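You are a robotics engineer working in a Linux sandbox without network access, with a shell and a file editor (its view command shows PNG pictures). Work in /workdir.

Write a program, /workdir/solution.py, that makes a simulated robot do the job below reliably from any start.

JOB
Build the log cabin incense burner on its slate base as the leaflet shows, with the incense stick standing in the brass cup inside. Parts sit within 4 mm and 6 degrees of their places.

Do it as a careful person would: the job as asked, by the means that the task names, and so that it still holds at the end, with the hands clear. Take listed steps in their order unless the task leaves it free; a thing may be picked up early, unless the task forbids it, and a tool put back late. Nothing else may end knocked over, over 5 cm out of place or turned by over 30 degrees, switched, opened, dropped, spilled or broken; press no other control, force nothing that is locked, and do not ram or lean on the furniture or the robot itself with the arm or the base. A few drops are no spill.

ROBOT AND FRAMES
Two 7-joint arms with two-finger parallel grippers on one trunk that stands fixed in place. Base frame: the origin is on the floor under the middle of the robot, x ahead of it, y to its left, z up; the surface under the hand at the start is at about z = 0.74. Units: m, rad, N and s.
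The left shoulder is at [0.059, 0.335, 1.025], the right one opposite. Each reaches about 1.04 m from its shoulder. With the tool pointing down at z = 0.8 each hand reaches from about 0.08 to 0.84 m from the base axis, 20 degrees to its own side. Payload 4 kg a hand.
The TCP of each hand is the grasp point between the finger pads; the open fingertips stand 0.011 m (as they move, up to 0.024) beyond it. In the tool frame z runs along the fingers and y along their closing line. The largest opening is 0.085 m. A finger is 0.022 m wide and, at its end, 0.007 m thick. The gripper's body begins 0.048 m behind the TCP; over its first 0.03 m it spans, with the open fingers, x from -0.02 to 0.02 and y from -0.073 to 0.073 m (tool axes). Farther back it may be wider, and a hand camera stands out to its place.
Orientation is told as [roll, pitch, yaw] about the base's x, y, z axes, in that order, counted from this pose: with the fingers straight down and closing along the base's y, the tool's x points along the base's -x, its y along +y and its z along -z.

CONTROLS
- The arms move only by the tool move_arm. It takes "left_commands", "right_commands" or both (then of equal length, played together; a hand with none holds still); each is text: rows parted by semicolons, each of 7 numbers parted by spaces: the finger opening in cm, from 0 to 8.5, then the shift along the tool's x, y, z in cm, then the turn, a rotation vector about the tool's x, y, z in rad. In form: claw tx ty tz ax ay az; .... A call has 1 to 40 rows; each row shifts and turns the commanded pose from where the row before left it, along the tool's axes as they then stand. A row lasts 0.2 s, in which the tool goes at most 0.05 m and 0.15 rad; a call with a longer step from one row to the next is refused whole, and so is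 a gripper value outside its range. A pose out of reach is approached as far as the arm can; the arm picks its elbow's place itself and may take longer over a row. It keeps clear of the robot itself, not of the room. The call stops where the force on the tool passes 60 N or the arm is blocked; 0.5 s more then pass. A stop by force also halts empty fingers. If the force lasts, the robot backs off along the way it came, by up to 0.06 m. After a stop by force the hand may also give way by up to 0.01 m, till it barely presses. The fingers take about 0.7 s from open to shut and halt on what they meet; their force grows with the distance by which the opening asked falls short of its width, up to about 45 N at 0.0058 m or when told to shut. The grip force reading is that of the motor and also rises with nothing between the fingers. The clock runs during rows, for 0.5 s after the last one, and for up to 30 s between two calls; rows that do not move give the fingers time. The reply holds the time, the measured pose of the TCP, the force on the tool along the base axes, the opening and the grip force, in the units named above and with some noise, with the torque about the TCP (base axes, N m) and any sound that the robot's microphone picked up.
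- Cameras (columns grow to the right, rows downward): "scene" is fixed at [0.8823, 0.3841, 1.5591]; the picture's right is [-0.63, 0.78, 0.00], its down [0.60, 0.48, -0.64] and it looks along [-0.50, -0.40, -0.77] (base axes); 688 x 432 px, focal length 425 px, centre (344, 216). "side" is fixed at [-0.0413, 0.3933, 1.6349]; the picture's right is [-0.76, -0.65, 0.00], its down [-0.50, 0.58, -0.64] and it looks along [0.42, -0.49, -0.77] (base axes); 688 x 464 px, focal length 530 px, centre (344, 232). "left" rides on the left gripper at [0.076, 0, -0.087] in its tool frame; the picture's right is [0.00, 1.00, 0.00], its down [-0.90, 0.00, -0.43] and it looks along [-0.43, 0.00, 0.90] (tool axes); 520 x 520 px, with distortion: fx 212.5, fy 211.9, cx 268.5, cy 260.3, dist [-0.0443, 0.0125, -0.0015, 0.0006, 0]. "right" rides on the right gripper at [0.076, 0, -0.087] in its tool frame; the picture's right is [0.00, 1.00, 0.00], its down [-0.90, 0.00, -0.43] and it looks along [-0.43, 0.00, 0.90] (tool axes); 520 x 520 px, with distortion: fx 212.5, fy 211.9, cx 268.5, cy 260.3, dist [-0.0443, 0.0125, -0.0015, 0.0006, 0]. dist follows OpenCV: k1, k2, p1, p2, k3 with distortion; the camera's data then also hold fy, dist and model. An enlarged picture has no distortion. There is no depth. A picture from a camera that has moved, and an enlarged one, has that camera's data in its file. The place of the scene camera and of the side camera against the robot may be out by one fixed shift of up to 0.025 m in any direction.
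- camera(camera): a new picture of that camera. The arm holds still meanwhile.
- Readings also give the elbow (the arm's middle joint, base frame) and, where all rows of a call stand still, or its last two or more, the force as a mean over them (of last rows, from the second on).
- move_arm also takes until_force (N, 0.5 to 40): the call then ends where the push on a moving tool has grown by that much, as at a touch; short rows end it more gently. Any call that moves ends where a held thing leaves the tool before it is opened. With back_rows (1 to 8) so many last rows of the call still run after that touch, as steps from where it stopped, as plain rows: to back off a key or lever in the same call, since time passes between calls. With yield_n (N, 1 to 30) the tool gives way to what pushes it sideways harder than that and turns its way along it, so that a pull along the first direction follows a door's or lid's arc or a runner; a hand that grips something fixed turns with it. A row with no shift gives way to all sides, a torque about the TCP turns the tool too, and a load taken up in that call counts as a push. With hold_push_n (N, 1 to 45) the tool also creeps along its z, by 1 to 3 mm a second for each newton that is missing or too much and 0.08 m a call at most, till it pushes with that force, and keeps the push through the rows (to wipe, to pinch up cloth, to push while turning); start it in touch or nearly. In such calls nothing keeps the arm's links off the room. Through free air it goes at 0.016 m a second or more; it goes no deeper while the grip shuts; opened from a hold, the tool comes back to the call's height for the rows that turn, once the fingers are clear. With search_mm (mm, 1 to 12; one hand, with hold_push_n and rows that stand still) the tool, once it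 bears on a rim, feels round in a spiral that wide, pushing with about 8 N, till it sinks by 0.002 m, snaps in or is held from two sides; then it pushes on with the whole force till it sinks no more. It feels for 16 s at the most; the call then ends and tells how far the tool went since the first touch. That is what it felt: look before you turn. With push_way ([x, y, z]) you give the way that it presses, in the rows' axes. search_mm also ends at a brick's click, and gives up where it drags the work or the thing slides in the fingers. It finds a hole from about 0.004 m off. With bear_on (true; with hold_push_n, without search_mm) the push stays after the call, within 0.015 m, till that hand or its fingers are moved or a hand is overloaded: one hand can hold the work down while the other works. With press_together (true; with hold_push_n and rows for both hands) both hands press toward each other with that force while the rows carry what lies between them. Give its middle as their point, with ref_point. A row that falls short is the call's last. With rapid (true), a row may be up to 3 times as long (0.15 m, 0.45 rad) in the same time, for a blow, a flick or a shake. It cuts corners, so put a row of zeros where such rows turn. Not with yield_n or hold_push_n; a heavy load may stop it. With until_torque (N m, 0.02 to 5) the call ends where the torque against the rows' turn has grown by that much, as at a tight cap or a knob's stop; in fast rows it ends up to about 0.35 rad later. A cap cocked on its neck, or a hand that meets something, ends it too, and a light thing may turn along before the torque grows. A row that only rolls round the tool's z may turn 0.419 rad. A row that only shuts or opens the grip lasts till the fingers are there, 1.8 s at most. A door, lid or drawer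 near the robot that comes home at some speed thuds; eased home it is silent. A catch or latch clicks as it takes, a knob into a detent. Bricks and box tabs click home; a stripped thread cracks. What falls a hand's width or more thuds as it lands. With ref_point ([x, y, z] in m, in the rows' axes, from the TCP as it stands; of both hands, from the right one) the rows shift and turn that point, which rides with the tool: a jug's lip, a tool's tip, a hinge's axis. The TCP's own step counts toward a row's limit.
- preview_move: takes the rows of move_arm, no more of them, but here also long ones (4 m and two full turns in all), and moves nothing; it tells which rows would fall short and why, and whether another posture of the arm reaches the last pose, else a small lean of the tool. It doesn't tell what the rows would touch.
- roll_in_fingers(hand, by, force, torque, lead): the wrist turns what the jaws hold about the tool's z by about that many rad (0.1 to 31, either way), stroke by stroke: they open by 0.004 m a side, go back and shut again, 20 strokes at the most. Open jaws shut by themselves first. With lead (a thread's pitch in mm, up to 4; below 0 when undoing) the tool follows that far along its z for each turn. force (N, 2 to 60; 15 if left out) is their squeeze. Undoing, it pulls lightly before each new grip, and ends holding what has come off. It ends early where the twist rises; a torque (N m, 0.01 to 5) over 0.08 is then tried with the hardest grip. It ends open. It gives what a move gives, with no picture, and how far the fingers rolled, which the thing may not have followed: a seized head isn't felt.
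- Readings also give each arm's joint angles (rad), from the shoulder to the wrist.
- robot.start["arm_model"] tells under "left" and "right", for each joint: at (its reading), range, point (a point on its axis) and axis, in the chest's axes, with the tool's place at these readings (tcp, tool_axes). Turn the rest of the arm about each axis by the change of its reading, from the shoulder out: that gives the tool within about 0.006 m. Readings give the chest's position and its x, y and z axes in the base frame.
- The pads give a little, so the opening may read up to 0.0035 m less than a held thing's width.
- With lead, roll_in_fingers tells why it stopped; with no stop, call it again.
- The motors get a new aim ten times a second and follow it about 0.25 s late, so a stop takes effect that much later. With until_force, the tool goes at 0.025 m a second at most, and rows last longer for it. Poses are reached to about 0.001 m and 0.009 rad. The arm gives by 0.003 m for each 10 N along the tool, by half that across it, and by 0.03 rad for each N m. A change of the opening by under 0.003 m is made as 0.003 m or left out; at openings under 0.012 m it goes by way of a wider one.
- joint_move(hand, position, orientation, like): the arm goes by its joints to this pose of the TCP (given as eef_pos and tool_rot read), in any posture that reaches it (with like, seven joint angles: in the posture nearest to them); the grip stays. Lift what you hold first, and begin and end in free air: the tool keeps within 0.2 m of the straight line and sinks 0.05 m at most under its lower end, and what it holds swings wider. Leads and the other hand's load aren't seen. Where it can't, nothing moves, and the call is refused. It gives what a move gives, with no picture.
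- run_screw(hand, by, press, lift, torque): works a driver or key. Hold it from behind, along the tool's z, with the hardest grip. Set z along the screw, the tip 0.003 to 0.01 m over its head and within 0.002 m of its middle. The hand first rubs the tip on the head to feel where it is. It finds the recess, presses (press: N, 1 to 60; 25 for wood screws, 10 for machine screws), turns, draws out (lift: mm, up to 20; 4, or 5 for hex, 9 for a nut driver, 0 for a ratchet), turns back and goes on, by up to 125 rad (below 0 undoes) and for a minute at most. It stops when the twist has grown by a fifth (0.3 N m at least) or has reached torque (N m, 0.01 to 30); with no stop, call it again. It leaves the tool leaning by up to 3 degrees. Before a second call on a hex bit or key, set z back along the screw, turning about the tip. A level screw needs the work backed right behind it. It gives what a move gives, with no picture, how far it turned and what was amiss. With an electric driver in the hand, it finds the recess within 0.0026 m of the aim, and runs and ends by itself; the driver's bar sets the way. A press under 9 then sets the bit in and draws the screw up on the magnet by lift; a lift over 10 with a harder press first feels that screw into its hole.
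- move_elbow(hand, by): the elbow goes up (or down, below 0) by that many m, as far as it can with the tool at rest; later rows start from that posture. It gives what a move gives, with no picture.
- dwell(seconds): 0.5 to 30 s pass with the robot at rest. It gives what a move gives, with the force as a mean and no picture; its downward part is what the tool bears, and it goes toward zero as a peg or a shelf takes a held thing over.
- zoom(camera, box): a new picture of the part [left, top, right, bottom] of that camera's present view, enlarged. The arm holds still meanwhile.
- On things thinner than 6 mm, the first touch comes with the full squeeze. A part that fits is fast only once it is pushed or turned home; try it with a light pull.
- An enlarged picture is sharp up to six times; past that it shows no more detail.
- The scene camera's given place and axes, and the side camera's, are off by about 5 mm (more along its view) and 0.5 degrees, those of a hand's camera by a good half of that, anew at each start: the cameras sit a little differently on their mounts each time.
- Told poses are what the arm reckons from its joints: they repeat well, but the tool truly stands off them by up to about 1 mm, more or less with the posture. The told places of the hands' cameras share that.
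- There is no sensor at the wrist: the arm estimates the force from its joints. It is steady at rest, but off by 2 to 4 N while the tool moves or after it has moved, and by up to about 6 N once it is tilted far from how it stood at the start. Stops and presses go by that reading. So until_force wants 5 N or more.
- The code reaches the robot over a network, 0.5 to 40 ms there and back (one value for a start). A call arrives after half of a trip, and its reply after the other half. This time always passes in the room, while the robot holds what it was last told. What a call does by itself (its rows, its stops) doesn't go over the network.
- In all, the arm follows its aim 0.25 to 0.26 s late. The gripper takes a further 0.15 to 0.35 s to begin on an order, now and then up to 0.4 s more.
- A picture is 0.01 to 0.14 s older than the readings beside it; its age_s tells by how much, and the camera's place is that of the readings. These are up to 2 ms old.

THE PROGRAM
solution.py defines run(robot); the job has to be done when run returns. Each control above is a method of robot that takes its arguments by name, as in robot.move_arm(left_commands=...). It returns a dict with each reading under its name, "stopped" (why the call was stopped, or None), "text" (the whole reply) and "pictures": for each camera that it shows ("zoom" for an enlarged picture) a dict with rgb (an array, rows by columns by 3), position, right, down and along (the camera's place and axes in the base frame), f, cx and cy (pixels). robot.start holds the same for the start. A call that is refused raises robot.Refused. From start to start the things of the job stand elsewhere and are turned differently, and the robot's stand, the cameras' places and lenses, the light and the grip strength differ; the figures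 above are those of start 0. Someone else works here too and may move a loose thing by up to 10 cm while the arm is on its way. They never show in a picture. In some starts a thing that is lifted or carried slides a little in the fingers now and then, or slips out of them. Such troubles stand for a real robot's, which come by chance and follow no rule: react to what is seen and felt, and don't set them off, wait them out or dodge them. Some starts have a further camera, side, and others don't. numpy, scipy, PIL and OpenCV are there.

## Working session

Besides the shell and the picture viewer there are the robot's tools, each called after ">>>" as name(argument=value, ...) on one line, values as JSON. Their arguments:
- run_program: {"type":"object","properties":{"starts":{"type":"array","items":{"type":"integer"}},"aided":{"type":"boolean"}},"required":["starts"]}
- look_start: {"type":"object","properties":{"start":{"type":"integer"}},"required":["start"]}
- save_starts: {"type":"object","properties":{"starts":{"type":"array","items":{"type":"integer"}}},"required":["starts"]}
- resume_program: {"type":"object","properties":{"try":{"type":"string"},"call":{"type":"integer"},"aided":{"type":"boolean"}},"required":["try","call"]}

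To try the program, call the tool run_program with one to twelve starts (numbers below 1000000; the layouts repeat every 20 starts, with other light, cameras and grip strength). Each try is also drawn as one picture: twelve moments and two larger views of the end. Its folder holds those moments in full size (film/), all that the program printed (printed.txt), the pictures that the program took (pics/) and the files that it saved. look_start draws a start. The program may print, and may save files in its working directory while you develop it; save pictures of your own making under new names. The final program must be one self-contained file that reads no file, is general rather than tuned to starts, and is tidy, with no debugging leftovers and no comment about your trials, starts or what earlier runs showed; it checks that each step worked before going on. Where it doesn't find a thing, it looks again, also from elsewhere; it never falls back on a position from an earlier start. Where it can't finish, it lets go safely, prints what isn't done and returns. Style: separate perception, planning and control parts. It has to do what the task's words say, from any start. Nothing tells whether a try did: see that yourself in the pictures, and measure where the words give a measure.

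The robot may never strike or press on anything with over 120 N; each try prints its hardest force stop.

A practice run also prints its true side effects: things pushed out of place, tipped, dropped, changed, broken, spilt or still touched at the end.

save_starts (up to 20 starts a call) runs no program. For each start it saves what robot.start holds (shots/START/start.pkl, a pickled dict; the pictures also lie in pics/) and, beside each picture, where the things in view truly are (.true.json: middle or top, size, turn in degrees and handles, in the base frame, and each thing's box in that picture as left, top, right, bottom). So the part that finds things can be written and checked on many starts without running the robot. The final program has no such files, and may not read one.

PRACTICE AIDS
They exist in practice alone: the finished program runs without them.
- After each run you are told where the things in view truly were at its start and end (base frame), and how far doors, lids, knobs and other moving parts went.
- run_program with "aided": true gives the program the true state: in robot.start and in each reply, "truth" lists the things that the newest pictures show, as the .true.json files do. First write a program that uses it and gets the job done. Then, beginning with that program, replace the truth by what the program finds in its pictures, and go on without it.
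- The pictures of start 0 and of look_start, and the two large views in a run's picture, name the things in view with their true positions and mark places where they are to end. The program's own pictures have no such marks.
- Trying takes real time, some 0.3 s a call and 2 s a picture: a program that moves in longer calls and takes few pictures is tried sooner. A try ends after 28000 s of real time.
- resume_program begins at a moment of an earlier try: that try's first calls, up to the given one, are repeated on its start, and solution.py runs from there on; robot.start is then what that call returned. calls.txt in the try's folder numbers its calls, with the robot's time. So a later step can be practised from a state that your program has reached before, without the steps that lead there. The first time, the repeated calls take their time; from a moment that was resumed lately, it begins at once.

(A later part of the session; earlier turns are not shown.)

>>> run_program(starts=[81,84,86,88,89,90,91,92,93,94,96,98], aided=true)

```text
start 81: the program ran to its end; ended at 394 s after 272 calls; force stops 0; side effects: none; picture: runs/027_start81/film.png
truly, at the start (base frame, m): slate base middle [0.594, 0.006, 0.754], turned -170.0 degrees; incense stick middle [0.675, -0.229, 0.755], turned -107.0 degrees; short notched log middle [0.511, -0.192, 0.753], turned -5.0 degrees; long notched log middle [0.426, 0.318, 0.753], turned -101.0 degrees; short notched log middle [0.39, -0.229, 0.753], turned 94.0 degrees; long notched log middle [0.492, 0.28, 0.753], turned -90.0 degrees; short notched log middle [0.53, -0.297, 0.753], turned 44.0 degrees; long notched log middle [0.55, 0.388, 0.753], turned -82.0 degrees; short notched log middle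 [0.497, -0.505, 0.753], turned 170.0 degrees; long notched log middle [0.63, 0.272, 0.753], turned -91.0 degrees; cabin gable middle [0.698, 0.235, 0.772], turned -97.0 degrees; cabin gable middle [0.82, 0.309, 0.772], turned -35.0 degrees; cabin doorway middle [0.56, 0.173, 0.768], turned -67.0 degrees; cabin roof middle [0.732, -0.381, 0.786], turned -107.0 degrees; stone chimney middle [0.418, -0.013, 0.757], turned -110.0 degrees; log cabin leaflet middle [0.86, -0.016, 0.873], turned -88.0 degrees
truly, at the end (base frame, m): slate base middle [0.594, 0.006, 0.754], turned -170.0 degrees; incense stick middle [0.597, -0.007, 0.774], turned -86.0 degrees; short notched log middle [0.528, -0.019, 0.795], turned -80.0 degrees; long notched log middle [0.605, -0.056, 0.808], turned -170.0 degrees; short notched log middle [0.666, 0.004, 0.795], turned 100.0 degrees; long notched log middle [0.606, -0.057, 0.782], turned -170.0 degrees; short notched log middle [0.666, 0.004, 0.769], turned 100.0 degrees; long notched log middle [0.588, 0.042, 0.782], turned 10.0 degrees; short notched log middle [0.527, -0.019, 0.769], turned -80.0 degrees; long notched log middle [0.588, 0.042, 0.808], turned 10.0 degrees; cabin gable middle [0.528, -0.019, 0.84], turned -80.0 degrees; cabin gable middle [0.666, 0.005, 0.84], turned -80.0 degrees; cabin doorway middle [0.583, 0.072, 0.784], turned -170.0 degrees; cabin roof middle [0.597, -0.007, 0.861], turned -170.0 degrees; stone chimney middle [0.418, -0.013, 0.757], turned -110.0 degrees
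stopped: there is no way to take the chimney
not done: chimney
END t=394 real=782 cpu=53 calls=272

start 84: the program ran to its end; ended at 441 s after 302 calls; force stops 0; side effects: none; picture: runs/027_start84/film.png
truly, at the start (base frame, m): slate base middle [0.538, 0.041, 0.754], turned -76.0 degrees; incense stick middle [0.305, -0.09, 0.755], turned -21.0 degrees; short notched log middle [0.415, -0.154, 0.753], turned 0.0 degrees; long notched log middle [0.289, 0.355, 0.753], turned -87.0 degrees; short notched log middle [0.387, -0.222, 0.753], turned -6.0 degrees; long notched log middle [0.429, 0.341, 0.753], turned -80.0 degrees; short notched log middle [0.403, -0.307, 0.753], turned -170.0 degrees; long notched log middle [0.353, 0.383, 0.753], turned 87.0 degrees; short notched log middle [0.452, -0.433, 0.753], turned -91.0 degrees; long notched log middle [0.714, 0.2, 0.753], turned 89.0 degrees; cabin gable middle [0.598, 0.268, 0.772], turned 79.0 degrees; cabin gable middle [0.605, 0.471, 0.772], turned -152.0 degrees; cabin doorway middle [0.375, -0.084, 0.768], turned 139.0 degrees; cabin roof middle [0.599, -0.264, 0.786], turned -90.0 degrees; stone chimney middle [0.361, -0.018, 0.757], turned 99.0 degrees
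truly, at the end (base frame, m): slate base middle [0.538, 0.041, 0.754], turned -76.0 degrees; incense stick middle [0.552, 0.044, 0.774], turned 15.0 degrees; short notched log middle [0.567, -0.024, 0.769], turned 13.0 degrees; long notched log middle [0.503, 0.032, 0.808], turned -77.0 degrees; short notched log middle [0.535, 0.112, 0.769], turned 13.0 degrees; long notched log middle [0.502, 0.032, 0.782], turned 103.0 degrees; short notched log middle [0.567, -0.024, 0.795], turned -167.0 degrees; long notched log middle [0.6, 0.055, 0.808], turned 104.0 degrees; short notched log middle [0.535, 0.112, 0.795], turned 13.0 degrees; long notched log middle [0.6, 0.055, 0.782], turned 103.0 degrees; cabin gable middle [0.567, -0.025, 0.84], turned 14.0 degrees; cabin gable middle [0.535, 0.111, 0.84], turned -166.0 degrees; cabin doorway middle [0.473, 0.025, 0.784], turned -77.0 degrees; cabin roof middle [0.551, 0.044, 0.861], turned -77.0 degrees; stone chimney middle [0.551, 0.045, 0.91], turned 13.0 degrees
the cabin is built
END t=441 real=859 cpu=56 calls=302

start 86: the program ran to its end; ended at 460 s after 307 calls; force stops 0; side effects: none; picture: runs/027_start86/film.png
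truly, at the start (base frame, m): slate base middle [0.506, 0.064, 0.754], turned 13.0 degrees; incense stick middle [0.519, -0.117, 0.755], turned -152.0 degrees; short notched log middle [0.357, -0.426, 0.753], turned -153.0 degrees; long notched log middle [0.293, 0.383, 0.753], turned -91.0 degrees; short notched log middle [0.312, -0.158, 0.753], turned 3.0 degrees; long notched log middle [0.343, 0.348, 0.753], turned -88.0 degrees; short notched log middle [0.332, -0.25, 0.753], turned 2.0 degrees; long notched log middle [0.409, 0.382, 0.753], turned -86.0 degrees; short notched log middle [0.296, -0.322, 0.753], turned 2.0 degrees; long notched log middle [0.476, 0.344, 0.753], turned -97.0 degrees; cabin gable middle [0.572, 0.309, 0.772], turned 96.0 degrees; cabin gable middle [0.717, 0.306, 0.772], turned 94.0 degrees; cabin doorway middle [0.267, -0.009, 0.768], turned 173.0 degrees; cabin roof middle [0.545, -0.252, 0.786], turned -87.0 degrees; stone chimney middle [0.306, 0.055, 0.757], turned -135.0 degrees; log cabin leaflet middle [0.791, -0.039, 0.873], turned -89.0 degrees
truly, at the end (base frame, m): slate base middle [0.506, 0.064, 0.754], turned 13.0 degrees; incense stick middle [0.504, 0.077, 0.774], turned -136.0 degrees; short notched log middle [0.435, 0.062, 0.795], turned -77.0 degrees; long notched log middle [0.493, 0.125, 0.808], turned -168.0 degrees; short notched log middle [0.572, 0.092, 0.769], turned 102.0 degrees; long notched log middle [0.515, 0.028, 0.808], turned -167.0 degrees; short notched log middle [0.435, 0.062, 0.769], turned -77.0 degrees; long notched log middle [0.492, 0.126, 0.782], turned 12.0 degrees; short notched log middle [0.572, 0.092, 0.795], turned 103.0 degrees; long notched log middle [0.514, 0.028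, 0.782], turned -168.0 degrees; cabin gable middle [0.435, 0.061, 0.84], turned -77.0 degrees; cabin gable middle [0.573, 0.092, 0.84], turned 103.0 degrees; cabin doorway middle [0.521, -0.001, 0.784], turned 12.0 degrees; cabin roof middle [0.504, 0.077, 0.861], turned 13.0 degrees; stone chimney middle [0.505, 0.076, 0.91], turned -167.0 degrees
the cabin is built
END t=460 real=866 cpu=57 calls=307

start 88: the program ran to its end; ended at 436 s after 298 calls; force stops 0; side effects: none; picture: runs/027_start88/film.png
truly, at the start (base frame, m): slate base middle [0.664, -0.098, 0.754], turned -89.0 degrees; incense stick middle [0.369, 0.088, 0.755], turned -26.0 degrees; short notched log middle [0.44, -0.24, 0.753], turned 0.0 degrees; long notched log middle [0.359, 0.292, 0.753], turned -94.0 degrees; short notched log middle [0.384, -0.468, 0.753], turned -105.0 degrees; long notched log middle [0.427, 0.212, 0.753], turned -94.0 degrees; short notched log middle [0.462, -0.338, 0.753], turned -162.0 degrees; long notched log middle [0.421, -0.072, 0.753], turned -157.0 degrees; short notched log middle [0.522, -0.484, 0.753], turned 115.0 degrees; long notched log middle [0.584, 0.114, 0.753], turned 170.0 degrees; cabin gable middle [0.677, 0.264, 0.772], turned 23.0 degrees; cabin gable middle [0.737, 0.128, 0.772], turned -99.0 degrees; cabin doorway middle [0.433, 0.078, 0.768], turned -162.0 degrees; cabin roof middle [0.673, -0.361, 0.786], turned -87.0 degrees; stone chimney middle [0.436, -0.182, 0.757], turned -74.0 degrees
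truly, at the end (base frame, m): slate base middle [0.664, -0.098, 0.754], turned -89.0 degrees; incense stick middle [0.678, -0.098, 0.774], turned -86.0 degrees; short notched log middle [0.677, -0.027, 0.769], turned 0.0 degrees; long notched log middle [0.728, -0.096, 0.808], turned -89.0 degrees; short notched log middle [0.676, -0.027, 0.795], turned -179.0 degrees; long notched log middle [0.628, -0.097, 0.808], turned -89.0 degrees; short notched log middle [0.679, -0.167, 0.795], turned -179.0 degrees; long notched log middle [0.628, -0.098, 0.782], turned 91.0 degrees; short notched log middle [0.679, -0.168, 0.769], turned -179.0 degrees; long notched log middle [0.728, -0.096, 0.782], turned -89.0 degrees; cabin gable middle [0.677, -0.027, 0.84], turned 1.0 degrees; cabin gable middle [0.679, -0.167, 0.84], turned 1.0 degrees; cabin doorway middle [0.598, -0.099, 0.784], turned -89.0 degrees; cabin roof middle [0.678, -0.097, 0.861], turned -89.0 degrees; stone chimney middle [0.678, -0.097, 0.91], turned -90.0 degrees
the cabin is built
END t=436 real=859 cpu=56 calls=298

start 89: the program ran to its end; ended at 657 s after 393 calls; force stops 0; side effects: none; picture: runs/027_start89/film.png
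truly, at the start (base frame, m): slate base middle [0.519, -0.059, 0.754], turned 84.0 degrees; incense stick middle [0.381, -0.243, 0.755], turned 70.0 degrees; short notched log middle [0.494, -0.226, 0.753], turned -11.0 degrees; long notched log middle [0.334, 0.229, 0.753], turned -86.0 degrees; short notched log middle [0.398, -0.296, 0.753], turned 1.0 degrees; long notched log middle [0.39, 0.26, 0.753], turned -90.0 degrees; short notched log middle [0.435, -0.372, 0.753], turned -178.0 degrees; long notched log middle [0.693, 0.015, 0.753], turned 100.0 degrees; short notched log middle [0.455, -0.552, 0.753], turned 130.0 degrees; long notched log middle [0.494, 0.258, 0.753], turned -129.0 degrees; cabin gable middle [0.608, 0.156, 0.772], turned 90.0 degrees; cabin gable middle [0.704, 0.292, 0.772], turned -142.0 degrees; cabin doorway middle [0.308, 0.087, 0.768], turned 90.0 degrees; cabin roof middle [0.724, -0.401, 0.786], turned 21.0 degrees; stone chimney middle [0.318, -0.083, 0.757], turned 167.0 degrees; log cabin leaflet middle [0.86, -0.039, 0.873], turned -93.0 degrees
truly, at the end (base frame, m): slate base middle [0.519, -0.059, 0.754], turned 84.0 degrees; incense stick middle [0.506, -0.059, 0.774], turned 92.0 degrees; short notched log middle [0.513, 0.012, 0.769], turned -6.0 degrees; long notched log middle [0.456, -0.054, 0.782], turned -96.0 degrees; short notched log middle [0.512, 0.012, 0.795], turned -5.0 degrees; long notched log middle [0.555, -0.063, 0.808], turned 85.0 degrees; short notched log middle [0.499, -0.128, 0.795], turned 174.0 degrees; long notched log middle [0.456, -0.053, 0.808], turned 85.0 degrees; short notched log middle [0.5, -0.128, 0.769], turned 175.0 degrees; long notched log middle [0.556, -0.063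, 0.782], turned -96.0 degrees; cabin gable middle [0.511, 0.012, 0.84], turned 175.0 degrees; cabin gable middle [0.499, -0.128, 0.84], turned 175.0 degrees; cabin doorway middle [0.586, -0.066, 0.784], turned 85.0 degrees; cabin roof middle [0.505, -0.059, 0.861], turned 85.0 degrees; stone chimney middle [0.506, -0.059, 0.91], turned 175.0 degrees
the long log slipped out of the fingers; looking again
the long log slipped out of the fingers; looking again
the cabin is built
END t=657 real=1224 cpu=143 calls=393

start 90: the program ran to its end; ended at 443 s after 304 calls; force stops 0; side effects: none; picture: runs/027_start90/film.png
truly, at the start (base frame, m): slate base middle [0.571, -0.05, 0.754], turned -90.0 degrees; incense stick middle [0.697, -0.18, 0.755], turned -158.0 degrees; short notched log middle [0.343, 0.016, 0.753], turned -80.0 degrees; long notched log middle [0.364, 0.276, 0.753], turned 88.0 degrees; short notched log middle [0.652, -0.265, 0.753], turned -155.0 degrees; long notched log middle [0.428, 0.355, 0.753], turned -97.0 degrees; short notched log middle [0.44, -0.292, 0.753], turned -35.0 degrees; long notched log middle [0.511, 0.195, 0.753], turned 86.0 degrees; short notched log middle [0.421, -0.481, 0.753], turned 128.0 degrees; long notched log middle [0.58, 0.239, 0.753], turned -96.0 degrees; cabin gable middle [0.67, 0.159, 0.772], turned 61.0 degrees; cabin gable middle [0.802, 0.316, 0.772], turned -5.0 degrees; cabin doorway middle [0.437, 0.16, 0.768], turned -139.0 degrees; cabin roof middle [0.688, -0.465, 0.786], turned -177.0 degrees; stone chimney middle [0.422, -0.115, 0.757], turned -32.0 degrees
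truly, at the end (base frame, m): slate base middle [0.571, -0.05, 0.754], turned -90.0 degrees; incense stick middle [0.585, -0.05, 0.774], turned -145.0 degrees; short notched log middle [0.585, 0.02, 0.769], turned 180.0 degrees; long notched log middle [0.635, -0.051, 0.782], turned 90.0 degrees; short notched log middle [0.585, -0.12, 0.769], turned 180.0 degrees; long notched log middle [0.635, -0.05, 0.808], turned -90.0 degrees; short notched log middle [0.585, 0.02, 0.795], turned 0.0 degrees; long notched log middle [0.535, -0.05, 0.782], turned 90.0 degrees; short notched log middle [0.585, -0.12, 0.795], turned -180.0 degrees; long notched log middle [0.535, -0.05, 0.808], turned -90.0 degrees; cabin gable middle [0.585, 0.02, 0.84], turned 0.0 degrees; cabin gable middle [0.584, -0.12, 0.84], turned 0.0 degrees; cabin doorway middle [0.504, -0.05, 0.784], turned -90.0 degrees; cabin roof middle [0.584, -0.05, 0.861], turned -90.0 degrees; stone chimney middle [0.585, -0.049, 0.91], turned 0.0 degrees
the cabin is built
END t=443 real=842 cpu=70 calls=304

start 91: the program ran to its end; ended at 643 s after 405 calls; force stops 0; side effects: none; picture: runs/027_start91/film.png
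truly, at the start (base frame, m): slate base middle [0.574, -0.066, 0.754], turned 87.0 degrees; incense stick middle [0.427, -0.117, 0.755], turned 24.0 degrees; short notched log middle [0.479, -0.227, 0.753], turned 10.0 degrees; long notched log middle [0.377, 0.226, 0.753], turned -92.0 degrees; short notched log middle [0.419, -0.294, 0.753], turned 7.0 degrees; long notched log middle [0.442, 0.253, 0.753], turned -96.0 degrees; short notched log middle [0.489, -0.403, 0.753], turned 2.0 degrees; long notched log middle [0.509, 0.239, 0.753], turned -97.0 degrees; short notched log middle [0.444, -0.48, 0.753], turned 171.0 degrees; long notched log middle [0.61, 0.2, 0.753], turned -86.0 degrees; cabin gable middle [0.704, 0.157, 0.772], turned 73.0 degrees; cabin gable middle [0.735, -0.015, 0.772], turned 66.0 degrees; cabin doorway middle [0.396, 0.014, 0.768], turned 34.0 degrees; cabin roof middle [0.706, -0.387, 0.786], turned 168.0 degrees; stone chimney middle [0.338, -0.064, 0.757], turned 105.0 degrees
truly, at the end (base frame, m): slate base middle [0.574, -0.066, 0.754], turned 87.0 degrees; incense stick middle [0.561, -0.065, 0.774], turned 64.0 degrees; short notched log middle [0.564, 0.005, 0.769], turned -3.0 degrees; long notched log middle [0.511, -0.062, 0.782], turned -93.0 degrees; short notched log middle [0.564, 0.005, 0.795], turned -3.0 degrees; long notched log middle [0.61, -0.068, 0.808], turned -93.0 degrees; short notched log middle [0.557, -0.135, 0.769], turned -3.0 degrees; long notched log middle [0.611, -0.067, 0.782], turned -93.0 degrees; short notched log middle [0.558, -0.135, 0.795], turned 177.0 degrees; long notched log middle [0.511, -0.062, 0.808], turned -93.0 degrees; cabin gable middle [0.564, 0.005, 0.84],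 turned -3.0 degrees; cabin gable middle [0.556, -0.135, 0.84], turned -3.0 degrees; cabin doorway middle [0.641, -0.069, 0.784], turned 87.0 degrees; cabin roof middle [0.56, -0.064, 0.861], turned -93.0 degrees; stone chimney middle [0.56, -0.064, 0.91], turned 87.0 degrees
the short log slipped out of the fingers; looking again
the short log slipped out of the fingers; looking again
the short log is not where it was; looking again
the cabin is built
END t=643 real=1189 cpu=131 calls=405

start 92: the program ran to its end; ended at 447 s after 304 calls; force stops 0; side effects: none; picture: runs/027_start92/film.png
truly, at the start (base frame, m): slate base middle [0.464, -0.085, 0.754], turned -94.0 degrees; incense stick middle [0.282, -0.14, 0.755], turned 93.0 degrees; short notched log middle [0.334, -0.237, 0.753], turned 2.0 degrees; long notched log middle [0.269, 0.218, 0.753], turned -95.0 degrees; short notched log middle [0.329, -0.309, 0.753], turned -167.0 degrees; long notched log middle [0.336, 0.235, 0.753], turned -97.0 degrees; short notched log middle [0.401, -0.51, 0.753], turned 95.0 degrees; long notched log middle [0.392, 0.191, 0.753], turned -90.0 degrees; short notched log middle [0.307, -0.527, 0.753], turned -74.0 degrees; long notched log middle [0.529, 0.2, 0.753], turned -148.0 degrees; cabin gable middle [0.633, -0.036, 0.772], turned 92.0 degrees; cabin gable middle [0.787, 0.228, 0.772], turned 78.0 degrees; cabin doorway middle [0.312, 0.068, 0.768], turned -86.0 degrees; cabin roof middle [0.541, -0.365, 0.786], turned -89.0 degrees; stone chimney middle [0.292, -0.022, 0.757], turned 31.0 degrees; log cabin leaflet middle [0.781, -0.129, 0.873], turned -94.0 degrees
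truly, at the end (base frame, m): slate base middle [0.464, -0.085, 0.754], turned -94.0 degrees; incense stick middle [0.477, -0.086, 0.774], turned 126.0 degrees; short notched log middle [0.482, -0.016, 0.769], turned -4.0 degrees; long notched log middle [0.527, -0.089, 0.782], turned -94.0 degrees; short notched log middle [0.482, -0.015, 0.795], turned 176.0 degrees; long notched log middle [0.427, -0.082, 0.808], turned -94.0 degrees; short notched log middle [0.472, -0.155, 0.769], turned 176.0 degrees; long notched log middle [0.427, -0.082, 0.782], turned -94.0 degrees; short notched log middle [0.472, -0.155, 0.795], turned -4.0 degrees; long notched log middle [0.527, -0.089, 0.808], turned -94.0 degrees; cabin gable middle [0.481, -0.015, 0.84], turned -4.0 degrees; cabin gable middle [0.472, -0.155, 0.84], turned -4.0 degrees; cabin doorway middle [0.397, -0.08, 0.784], turned -94.0 degrees; cabin roof middle [0.477, -0.085, 0.861], turned -94.0 degrees; stone chimney middle [0.477, -0.084, 0.91], turned -4.0 degrees
the cabin is built
END t=447 real=878 cpu=69 calls=304

start 93: the program ran to its end; ended at 915 s after 573 calls; force stops 0; side effects: none; picture: runs/027_start93/film.png
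truly, at the start (base frame, m): slate base middle [0.472, 0.05, 0.754], turned -90.0 degrees; incense stick middle [0.334, -0.262, 0.755], turned 75.0 degrees; short notched log middle [0.318, 0.038, 0.753], turned 104.0 degrees; long notched log middle [0.278, 0.344, 0.753], turned -76.0 degrees; short notched log middle [0.315, -0.212, 0.753], turned 3.0 degrees; long notched log middle [0.353, 0.324, 0.753], turned -94.0 degrees; short notched log middle [0.551, -0.132, 0.753], turned -153.0 degrees; long notched log middle [0.404, 0.334, 0.753], turned -92.0 degrees; short notched log middle [0.414, -0.403, 0.753], turned -34.0 degrees; long notched log middle [0.658, 0.358, 0.753], turned 67.0 degrees; cabin gable middle [0.506, 0.422, 0.772], turned 77.0 degrees; cabin gable middle [0.628, 0.06, 0.772], turned 91.0 degrees; cabin doorway middle [0.565, 0.274, 0.768], turned -74.0 degrees; cabin roof middle [0.624, -0.335, 0.786], turned 112.0 degrees; stone chimney middle [0.297, 0.182, 0.757], turned 42.0 degrees; log cabin leaflet middle [0.79, 0.027, 0.873], turned -86.0 degrees
truly, at the end (base frame, m): slate base middle [0.472, 0.05, 0.754], turned -90.0 degrees; incense stick middle [0.486, 0.049, 0.774], turned 134.0 degrees; short notched log middle [0.485, 0.119, 0.769], turned 0.0 degrees; long notched log middle [0.535, 0.05, 0.808], turned -90.0 degrees; short notched log middle [0.485, -0.02, 0.795], turned 0.0 degrees; long notched log middle [0.435, 0.05, 0.808], turned -90.0 degrees; short notched log middle [0.486, -0.021, 0.769], turned 180.0 degrees; long notched log middle [0.435, 0.049, 0.782], turned -90.0 degrees; short notched log middle [0.485, 0.12, 0.795], turned 0.0 degrees; long notched log middle [0.535, 0.049, 0.782], turned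 90.0 degrees; cabin gable middle [0.485, -0.02, 0.84], turned 0.0 degrees; cabin gable middle [0.486, 0.12, 0.84], turned 0.0 degrees; cabin doorway middle [0.405, 0.05, 0.784], turned -90.0 degrees; cabin roof middle [0.485, 0.049, 0.861], turned 90.0 degrees; stone chimney middle [0.485, 0.049, 0.91], turned 0.0 degrees
the short log is not where it was; looking again
the roof slipped out of the fingers; looking again
the roof slipped out of the fingers; looking again
the cabin is built
END t=915 real=1556 cpu=236 calls=573

start 94: the program ran to its end; ended at 525 s after 345 calls; force stops 0; side effects: none; picture: runs/027_start94/film.png
truly, at the start (base frame, m): slate base middle [0.524, 0.038, 0.754], turned -89.0 degrees; incense stick middle [0.691, 0.092, 0.755], turned 12.0 degrees; short notched log middle [0.601, -0.391, 0.753], turned 90.0 degrees; long notched log middle [0.342, 0.254, 0.753], turned -84.0 degrees; short notched log middle [0.456, -0.209, 0.753], turned 8.0 degrees; long notched log middle [0.601, 0.435, 0.753], turned 87.0 degrees; short notched log middle [0.384, -0.409, 0.753], turned -111.0 degrees; long notched log middle [0.415, 0.318, 0.753], turned -95.0 degrees; short notched log middle [0.496, -0.124, 0.753], turned -167.0 degrees; long notched log middle [0.517, 0.387, 0.753], turned 106.0 degrees; cabin gable middle [0.705, 0.277, 0.772], turned 80.0 degrees; cabin gable middle [0.648, 0.315, 0.772], turned -90.0 degrees; cabin doorway middle [0.356, -0.085, 0.768], turned 81.0 degrees; cabin roof middle [0.725, -0.284, 0.786], turned -93.0 degrees; stone chimney middle [0.328, 0.028, 0.757], turned -17.0 degrees
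truly, at the end (base frame, m): slate base middle [0.524, 0.038, 0.754], turned -89.0 degrees; incense stick middle [0.538, 0.038, 0.774], turned 10.0 degrees; short notched log middle [0.537, 0.108, 0.795], turned -180.0 degrees; long notched log middle [0.488, 0.038, 0.808], turned -90.0 degrees; short notched log middle [0.537, 0.108, 0.769], turned 0.0 degrees; long notched log middle [0.588, 0.039, 0.782], turned 90.0 degrees; short notched log middle [0.538, -0.032, 0.795], turned 0.0 degrees; long notched log middle [0.588, 0.039, 0.808], turned -90.0 degrees; short notched log middle [0.538, -0.031, 0.769], turned -179.0 degrees; long notched log middle [0.488, 0.038, 0.782], turned 91.0 degrees; cabin gable middle [0.538, -0.032, 0.84], turned 0.0 degrees; cabin gable middle [0.537, 0.109, 0.84], turned -180.0 degrees; cabin doorway middle [0.457, 0.038, 0.784], turned -89.0 degrees; cabin roof middle [0.537, 0.039, 0.861], turned -90.0 degrees; stone chimney middle [0.537, 0.039, 0.91], turned -90.0 degrees
the short log is not where it was; looking again
the roof slipped out of the fingers; looking again
the cabin is built
END t=525 real=969 cpu=82 calls=345

start 96: the program ran to its end; ended at 466 s after 306 calls; force stops 0; side effects: none; picture: runs/027_start96/film.png
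truly, at the start (base frame, m): slate base middle [0.622, 0.061, 0.754], turned -15.0 degrees; incense stick middle [0.441, 0.03, 0.755], turned 81.0 degrees; short notched log middle [0.472, -0.129, 0.753], turned 1.0 degrees; long notched log middle [0.423, 0.239, 0.753], turned -103.0 degrees; short notched log middle [0.477, -0.244, 0.753], turned 13.0 degrees; long notched log middle [0.502, 0.324, 0.753], turned -85.0 degrees; short notched log middle [0.446, -0.306, 0.753], turned -178.0 degrees; long notched log middle [0.559, 0.308, 0.753], turned -89.0 degrees; short notched log middle [0.515, -0.426, 0.753], turned -24.0 degrees; long notched log middle [0.652, 0.388, 0.753], turned 82.0 degrees; cabin gable middle [0.712, 0.313, 0.772], turned -93.0 degrees; cabin gable middle [0.822, 0.407, 0.772], turned -19.0 degrees; cabin doorway middle [0.424, -0.074, 0.768], turned -160.0 degrees; cabin roof middle [0.688, -0.211, 0.786], turned -81.0 degrees; stone chimney middle [0.417, 0.096, 0.757], turned -34.0 degrees
truly, at the end (base frame, m): slate base middle [0.622, 0.061, 0.754], turned -15.0 degrees; incense stick middle [0.626, 0.073, 0.774], turned 94.0 degrees; short notched log middle [0.558, 0.091, 0.769], turned 75.0 degrees; long notched log middle [0.613, 0.025, 0.808], turned -15.0 degrees; short notched log middle [0.693, 0.056, 0.769], turned 75.0 degrees; long notched log middle [0.638, 0.121, 0.808], turned -15.0 degrees; short notched log middle [0.693, 0.056, 0.795], turned 75.0 degrees; long notched log middle [0.613, 0.025, 0.782], turned 165.0 degrees; short notched log middle [0.558, 0.092, 0.795], turned 75.0 degrees; long notched log middle [0.638, 0.122, 0.782], turned -15.0 degrees; cabin gable middle [0.557, 0.091, 0.84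], turned -105.0 degrees; cabin gable middle [0.693, 0.055, 0.84], turned -105.0 degrees; cabin doorway middle [0.605, -0.004, 0.784], turned -15.0 degrees; cabin roof middle [0.625, 0.073, 0.861], turned -15.0 degrees; stone chimney middle [0.625, 0.073, 0.91], turned -15.0 degrees
the cabin is built
END t=466 real=906 cpu=68 calls=306

start 98: the program ran to its end; ended at 422 s after 299 calls; force stops 0; side effects: none; picture: runs/027_start98/film.png
truly, at the start (base frame, m): slate base middle [0.471, 0.0, 0.754], turned -90.0 degrees; incense stick middle [0.602, -0.133, 0.755], turned 133.0 degrees; short notched log middle [0.264, -0.133, 0.753], turned 79.0 degrees; long notched log middle [0.282, 0.286, 0.753], turned 95.0 degrees; short notched log middle [0.346, -0.253, 0.753], turned 178.0 degrees; long notched log middle [0.342, 0.3, 0.753], turned -83.0 degrees; short notched log middle [0.467, -0.189, 0.753], turned 14.0 degrees; long notched log middle [0.404, 0.228, 0.753], turned -93.0 degrees; short notched log middle [0.358, -0.415, 0.753], turned -133.0 degrees; long notched log middle [0.498, 0.232, 0.753], turned -76.0 degrees; cabin gable middle [0.596, 0.209, 0.772], turned 106.0 degrees; cabin gable middle [0.718, 0.243, 0.772], turned 62.0 degrees; cabin doorway middle [0.284, 0.056, 0.768], turned -40.0 degrees; cabin roof middle [0.553, -0.428, 0.786], turned 99.0 degrees; stone chimney middle [0.271, -0.019, 0.757], turned -11.0 degrees; log cabin leaflet middle [0.782, -0.077, 0.873], turned -85.0 degrees
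truly, at the end (base frame, m): slate base middle [0.472, 0.0, 0.754], turned -90.0 degrees; incense stick middle [0.484, 0.0, 0.774], turned 160.0 degrees; short notched log middle [0.485, 0.07, 0.769], turned 180.0 degrees; long notched log middle [0.434, 0.0, 0.808], turned 90.0 degrees; short notched log middle [0.485, -0.071, 0.795], turned 180.0 degrees; long notched log middle [0.535, -0.001, 0.808], turned -90.0 degrees; short notched log middle [0.485, -0.071, 0.769], turned 0.0 degrees; long notched log middle [0.435, 0.0, 0.782], turned -90.0 degrees; short notched log middle [0.485, 0.07, 0.795], turned 0.0 degrees; long notched log middle [0.535, -0.001, 0.782], turned -90.0 degrees; cabin gable middle [0.485, 0.069, 0.84], turned 0.0 degrees; cabin gable middle [0.485, -0.07, 0.84], turned 0.0 degrees; cabin doorway middle [0.405, 0.0, 0.784], turned -90.0 degrees; cabin roof middle [0.485, 0.0, 0.861], turned 90.0 degrees; stone chimney middle [0.486, -0.001, 0.91], turned 0.0 degrees
the cabin is built
END t=422 real=835 cpu=55 calls=299
```

```bash
cd /workdir; ls; wc -l src/*.py; tail -40 runs/027_start81/trace.txt | cut -c1-220
```

```text
all.txt
bench
bench.py
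bench2.py
body.py
build.sh
close0.pkl
close1.pkl
col.pkl
col2.pkl
col3.pkl
course.py
dev.py
devlib.py
devtail.py
dims.pkl
errs.py
errs2.py
handb
joints.pkl
joints.py
lay.py
m1.png
m2.png
meas.py
measstate.pkl
mkhand.py
mkresume.py
mock.py
mock_events.py
mockrun
mont.py
pics
record.py
resume.pkl
roof59.pkl
runs
shots
show.py
solution.py
src
src_v1
src_v2
src_v3
src_v4
src_v5
src_v6
stage.pkl
stage.py
start0
sub.py
t1.py
t10.py
t11.py
t12.py
t13.py
t14.py
t15.py
t16.py
t17.py
t18.py
t19.py
t2.py
t20.py
t21.py
t22.py
t23.py
t24.py
t25.py
t26.py
t27.py
t28.py
t3.py
t30.py
t31.py
t32.py
t33.py
t34.py
t35.py
t36.py
t37.py
t38.py
t39.py
t4.py
t40.py
t41.py
t42.py
t43.py
t44.py
t45.py
t46.py
t47.py
t48.py
t49.py
t5.py
t50.py
t51.py
t52.py
t53.py
t54.py
t55.py
t56.py
t6.py
t7.py
t8.py
t9.py
v.py
x_drop.py
x_hand.py
x_resume.py
x_survey.py
x_trace.py
    13 src/00_head.py
     3 src/05_materials.py
   158 src/10_geometry.py
   163 src/20_kit.py
   155 src/30_pictures.py
   147 src/40_fit.py
   192 src/50_search.py
   138 src/52_strays.py
    77 src/60_reach.py
   114 src/62_scene.py
    99 src/64_grips.py
   202 src/66_plan.py
    45 src/68_paths.py
   186 src/70_control.py
   210 src/75_lookout.py
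   248 src/80_job.py
  2150 total
 330.5 #232    fit follow_cabin slate base s0.80 n127 d [-0.8 -0.1 -0.5] [-0.1 0.0 0.0]
 332.5 #233   move left True  left [-0.4 0.8 -0.2] 0.2deg F [-0.6 0.8 1.2] gap 25.9 sq 17
 335.4 #236    fit follow_cabin slate base s0.78 n156 d [0.3 -0.5 0.1] [0.0 -0.0 0.0]
 335.4 #236    explain gable 0.87 [666 6 840] rNone up[0.01 -0.00 1.00];
 336.8 #237 REVIEW [597 -6]
 345.8 #245    fit fitted slate base s0.84 n718 d [-0.1 0.7 0.3] [0.1 0.0 -0.1]
 345.8 #245    MOVED incense stick 1.00 [597 -5 774] rNone up[0.00 0.00 1.00];
 345.8 #245    stray 2s incense stick -> incense stick 0.84 [597 -5 774] rNone up[-0.08 0.04 -1.00];
 354.5 #251    stray 3s incense stick -> incense stick 0.90 [598 -5 775] rNone up[0.01 -0.00 -1.00];
 354.5 #251    explain incense stick 0.88 [597 -5 774] rNone up[0.00 0.00 1.00];
 354.5 #251 INSPECT 4s True incense stick 0.88 [597 -5 774] rNone up[0.00 0.00 1.00]; TRUE incense [597 -7 774] y-86.0 t0
 354.5 #251 reviewed 6s built 12 missing []
 354.5 #251 PICK 0s right roof 0.93 [733 -380 786] r0; of 12 z [-0.00 -0.00 -1.00] open 46 cost 0.9
 362.1 #252   move left True  left [-2.7 -2.2 3.1] 0.5deg F [-0.7 0.6 0.7] gap 85.1 sq 0
 367.2 #253   move right True  left [-0.8 -0.1 4.1] 0.5deg F [-0.1 -0.1 -1.1] gap 85.1 sq 0
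 367.2 #254    fit follow_cabin slate base s0.84 n236 d [-0.8 -2.2 0.5] [-0.0 0.0 0.1]
 370.9 #256    fit fit_with_ret roof s0.91 n313 d [-0.1 -0.2 0.4] [0.0 0.0 0.1]
 372.1 #258    fit fit_with_ret roof s0.93 n295 d [0.1 -0.3 0.1] [0.0 0.0 -0.0]
 374.3 #259   move right True  left [0.3 0.6 -0.2] 0.2deg F [1.3 1.7 0.8] gap 46.2 sq 0
 376.0 #260   grasp #13 gap 31.8 sq 17
 376.0 #261    fit sight_load roof s0.94 n205 d [-0.2 0.6 0.3] [-0.2 -0.1 -0.1]
 376.0 #261    fit sight_load roof s0.94 n206 d [-0.2 0.6 0.3] [-0.2 -0.1 -0.1]
 376.0 #261    fit fit_with_ret roof s0.94 n206 d [-0.2 0.6 0.3] [-0.2 -0.1 -0.1]
 382.8 #263    fit sight_load roof s0.90 n196 d [-0.0 -0.1 0.2] [-0.1 0.0 -0.0]
 382.8 #263    fit sight_load roof s0.91 n195 d [-0.0 -0.2 0.2] [-0.2 0.0 -0.0]
 382.8 #263    fit fit_with_ret roof s0.90 n195 d [-0.0 -0.5 0.2] [-0.4 0.0 -0.0]
 382.8 #264    fit follow_cabin slate base s0.00 n0 d [0.0 0.0 0.0] [0.0 0.0 0.0]
 384.9 #266    fit sight_load roof s0.93 n201 d [-0.0 -0.1 0.1] [-0.0 0.0 0.0]
 384.9 #266    fit sight_load roof s0.94 n200 d [-0.0 -0.1 0.1] [-0.1 0.0 0.0]
 384.9 #266    fit fit_with_ret roof s0.93 n201 d [-0.0 -0.3 0.1] [-0.2 0.0 -0.0]
 384.9 #267    fit follow_cabin slate base s0.00 n0 d [0.0 0.0 0.0] [0.0 0.0 0.0]
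 386.8 #268   move right True  left [-0.3 -0.1 0.3] 0.3deg F [0.9 0.1 -0.9] gap 31.8 sq 18
 389.4 #271    fit follow_cabin slate base s0.25 n18 d [1.5 -0.7 -0.0] [-0.0 0.0 0.8]
 389.4 #271    explain roof 0.93 [597 -7 862] rNone up[0.00 0.00 1.00];
 389.4 #271 PICK 0s none 48
 389.4 #271 PICK 0s none 4608
 389.4 #271 PICK 0s none 1536
 389.4 #271 PICK 0s none 4608
 389.4 #271 PUSH None
 389.4 #271 PICK 0s none 4608
```

```bash
cd /workdir; cat src/80_job.py
```

```text
# ---------------------------------------------------------------------------
# The job
# ---------------------------------------------------------------------------

TOUCH = 8.0
MOST_SETBACKS = 22


class Builder:
    """Builds the cabin part by part, in the leaflet's order, and mends what goes wrong on the way."""

    def __init__(self, robot):
        self.scene = Scene()
        self.crew = Crew(robot, self.scene)
        self.lookout = Lookout(self.crew, self.scene)

    def pick(self, plan):
        """Takes a part, looking at it twice on the way down; gives the arm."""
        scene, arm, part, grip = self.scene, self.crew.use(plan.arm), plan.part, plan.grip
        arm.opening = plan.opening
        self.crew.travel(arm, backed(part.pose @ grip.take, 0.06))
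        others = scene.finds([part]) + self.crew.other(arm).finds()[:1]

        def sight(believed):
            seen = self.lookout.sight(arm, believed, others)
            if seen is None:
                scene.remove(plan.part)
                arm.setbacks.append(believed.pose @ grip.take)
                raise Trouble(f"the {believed.kind.name} is not where it was", believed.pose[:3, 3])
            return seen

        part = sight(part)
        top = apply(part.pose, part.kind.hull.points)[:, 2].max() - TABLE_TOP
        rise = top + 0.008 - lowest(hand_solid(round(plan.opening / MM)), part.pose @ grip.take)
        arm.go([backed(part.pose @ grip.take, rise)], settle=2)
        take = sight(part).pose @ grip.take
        scene.remove(plan.part)
        arm.go([backed(take, rise - 0.004), take], until_force=TOUCH)
        arm.grasp(grip.load)
        if not self.lookout.sight_load(arm):
            arm.release()
            arm.setbacks.append(take)
            raise Trouble(f"the {part.kind.name} does not sit in the fingers as it should", take[:3, 3])
        return arm

    def aim(self, arm, seat):
        """Looks at the load and the cabin, and makes sure that they can still be brought together."""
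        scene, kind = self.scene, arm.load.kind
        if not self.lookout.sight_load(arm):
            arm.send([np.zeros(6)])
            raise Trouble(f"the {kind.name} has shifted in the fingers", arm.tool[:3, 3])
        self.lookout.sight_cabin(arm)
        home = scene.base @ seat.place @ inverse(arm.load.held)
        if np.isinf(pose_costs(arm, home[None], STEEP_LIMIT)[0]
                    + crowding(home, arm.load.width + RELEASE_ROOM, scene.cloud(), GRAZING)):
            raise Trouble(f"the {kind.name} has turned too far in the fingers", arm.tool[:3, 3])

    def put_in(self, arm, slots):
        """Brings the load to one of the slots, lets it down and checks that it sits."""
        scene, kind = self.scene, arm.load.kind
        seat = plan_seat(scene, arm, arm.load, slots, scene.cloud(), GRAZING)
        if np.isinf(seat.cost):
            raise Trouble(f"the {kind.name} cannot be put in as it is held", arm.tool[:3, 3])
        slot = seat.slot

        def tool_at(offset):
            return scene.base @ shifted(seat.place, offset) @ inverse(arm.load.held)

        self.crew.travel(arm, tool_at(slot.entry + 0.02 * UP))
        self.aim(arm, seat)
        arm.go([tool_at(slot.entry + 0.01 * UP), tool_at(slot.entry)], settle=2)
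        for push in (TOUCH, TOUCH, 1.6 * TOUCH):
            self.aim(arm, seat)
            home = tool_at(-0.0005 * UP)
            arm.move([tool_at((slot.entry[2] - 0.003) * UP), home], until_force=push, settle=1)
            if distance(arm.tool, home) < 0.0035:
                break
            arm.go([backed(arm.tool, 0.004), tool_at(slot.entry)], settle=2)
        else:
            arm.setbacks.append(home)
            raise Trouble(f"the {kind.name} does not go into its place", home[:3, 3])
        arm.release()
        arm.back_off(settle=2)
        sits = self.lookout.sits(arm, slot)
        scene.built.append(slot)
        if not sits:
            raise Trouble(f"the {kind.name} may not sit right", home[:3, 3])

    def put_down(self, arm):
        """Sets the load down on a free place of the table; gives how it should lie there."""
        kind = self.crew.use(arm).load.kind
        landing = plan_landing(self.scene, arm, arm.load)
        if landing is None:
            raise Stuck(f"there is no place to put the {kind.name} down")
        self.crew.travel(arm, landing.pose @ inverse(arm.load.held))
        sure = self.lookout.sight_load(arm)
        down = landing.pose @ inverse(arm.load.held)
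        arm.go([shifted(down, (0.012 if sure else 0.04) * UP)])
        arm.move([shifted(down, -0.002 * UP)], until_force=6.0)
        arm.release()
        arm.back_off()
        return landing

    def hand_over(self, giver):
        """Lets the other hand take the load from its top; gives the arm that holds it then."""
        taker, kind = self.crew.other(giver), giver.load.kind
        plan = plan_handover(giver, taker, giver.load, self.scene.cloud())
        if np.isinf(plan.cost):
            return giver
        self.crew.travel(giver, plan.pose @ inverse(giver.load.held), settle=0)
        giver.go([plan.pose @ inverse(giver.load.held)], settle=2)
        if not self.lookout.sight_load(giver):
            return giver
        part = Find(kind, giver.tool @ giver.load.held, rest=None)
        self.pick(Pick(taker, part, plan.grip, plan.grip.load.width + GRASP_ROOM, plan.cost))
        giver.release()
        giver.back_off()
        return taker

    def push(self, plan):
        """Pushes a part along the table; gives how it should lie then."""
        arm = self.crew.use(plan.arm)
        arm.opening = 0.0
        self.crew.travel(arm, plan.start, settle=0)
        arm.go([shifted(plan.start, 0.04 * UP)], settle=2)
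        self.scene.remove(plan.part)
        arm.go([plan.start], until_force=TOUCH)
        arm.move([shifted(plan.start, plan.shift)], until_force=1.5 * TOUCH)
        arm.move([shifted(arm.tool, -0.006 * unit(plan.shift))])
        arm.back_off()
        return plan.part._replace(pose=shifted(plan.part.pose, plan.shift))

    def fetch(self, parts, slots):
        """Moves one of the parts straight into one of the slots; tells whether there was a way."""
        scene, cloud = self.scene, self.scene.cloud(parts)
        plan = plan_pick(scene, self.crew.arms, parts, upright_grips(slots[0].kind),
                         lambda arm, load: plan_seat(scene, arm, load, slots, cloud).cost)
        if plan is None:
            return False
        if plan.part.kind is ROOF:
            self.look_before_roofing(plan, slots[0])
        self.put_in(self.pick(plan), slots)
        return True

    def look_before_roofing(self, plan, slot):
        """The roof will hide the cabin, so that is measured beforehand, from the same pose."""
        scene, arm = self.scene, self.crew.use(plan.arm)
        seat = plan_seat(scene, arm, plan.grip.load, [slot], scene.cloud([plan.part]))
        arm.opening = WIDE_OPEN
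        self.crew.travel(arm, scene.base @ shifted(seat.place, 0.03 * UP) @ inverse(plan.grip.load.held))
        self.lookout.sight_cabin(arm)

    def rearrange(self, parts):
        """Sets one of the parts upright on a free place. Failing that, it is laid down in another way or,
        if the fingers have no room to take it, pushed clear. Gives how it should lie then."""
        scene, arms = self.scene, self.crew.arms
        kind, cloud = parts[0].kind, scene.cloud(parts)

        def in_one_go(arm, load):
            return lie_cost(load, [0])

        def by_both_hands(arm, load):
            return plan_handover(arm, self.crew.other(arm), load, cloud).cost

        def anyhow(arm, load):
            return lie_cost(load, range(1, len(kind.rests)))

        plan = (plan_pick(scene, arms, parts, any_grips(kind), in_one_go)
                or plan_pick(scene, arms, parts, giving_grips(kind), by_both_hands, tolerance=2.5)
                or plan_pick(scene, arms, parts, any_grips(kind), anyhow))
        if plan is None:
            push = plan_push(scene, arms, parts)
            if push:
                return self.push(push)
            plan = plan_pick(scene, arms, parts, any_grips(kind), anyhow, least=GRAZING)
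        if plan is None:
            raise Stuck(f"there is no way to take the {kind.name}")
        arm = self.pick(plan)
        return self.put_down(arm if upright_lies(arm.load) else self.hand_over(arm))

    def advance(self, slots):
        """Takes the next step towards filling the slots; gives a spot that needs a new look, if any."""
        scene, kind = self.scene, slots[0].kind
        if not scene.loose_of(kind):
            self.lookout.look_over()
        parts = scene.in_the_way()[:1] or scene.loose_of(kind)
        if not parts:
            raise Stuck(f"the {kind.name} was not found")
        if parts[0].kind is kind and self.fetch(parts, slots):
            last_chance = all(slot.kind is ROOF for slot in scene.open_slots())
            return scene.base[:2, 3] if last_chance else None
        moved = self.rearrange(parts)
        return None if self.lookout.inspect(moved, LIKELY) else moved.pose[:2, 3]

    def take_stock(self, spot):
        """Frees the hands and looks at what may have changed round a spot."""
        for arm in sorted(self.crew.arms, key=lambda arm: arm.load is not None):
            if arm.load:
                self.lookout.inspect(self.put_down(arm), LIKELY)
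            elif not arm.parked:
                arm.back_off()
        self.lookout.look_over(spot)

    def build(self):
        """Surveys the table and goes on step by step till every slot is filled."""
        self.lookout.survey()
        self.lookout.look_over()
        spot = None
        for _ in range(len(SLOTS) + MOST_SETBACKS):
            try:
                if spot is not None:
                    self.take_stock(spot)
                slots = self.scene.open_slots()
                if not slots:
                    return
                spot = self.advance(slots)
            except Trouble as trouble:
                print(f"{trouble}; looking again")
                spot = trouble.spot
        raise Stuck("too much has gone wrong")

    def finish(self):
        """Sets down what is still held, and takes the hands clear."""
        for arm in self.crew.arms:
            with contextlib.suppress(Trouble, Stuck):
                if arm.load:
                    self.put_down(arm)
            with contextlib.suppress(Trouble):
                if arm.load:
                    arm.move([shifted(arm.tool, (TABLE_TOP - arm.tool[2, 3]) * UP)], until_force=6.0)
                    arm.release()
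                    arm.back_off()
            with contextlib.suppress(Trouble):
                if not arm.parked:
                    self.crew.park(arm)


def run(robot):
    builder = Builder(robot)
    try:
        builder.build()
    except (Stuck, Trouble) as reason:
        print(f"stopped: {reason}")
    builder.finish()
    left = [slot.kind.name for slot in SLOTS if slot not in builder.scene.built]
    print(f"not done: {', '.join(left)}" if left else "the cabin is built")
```

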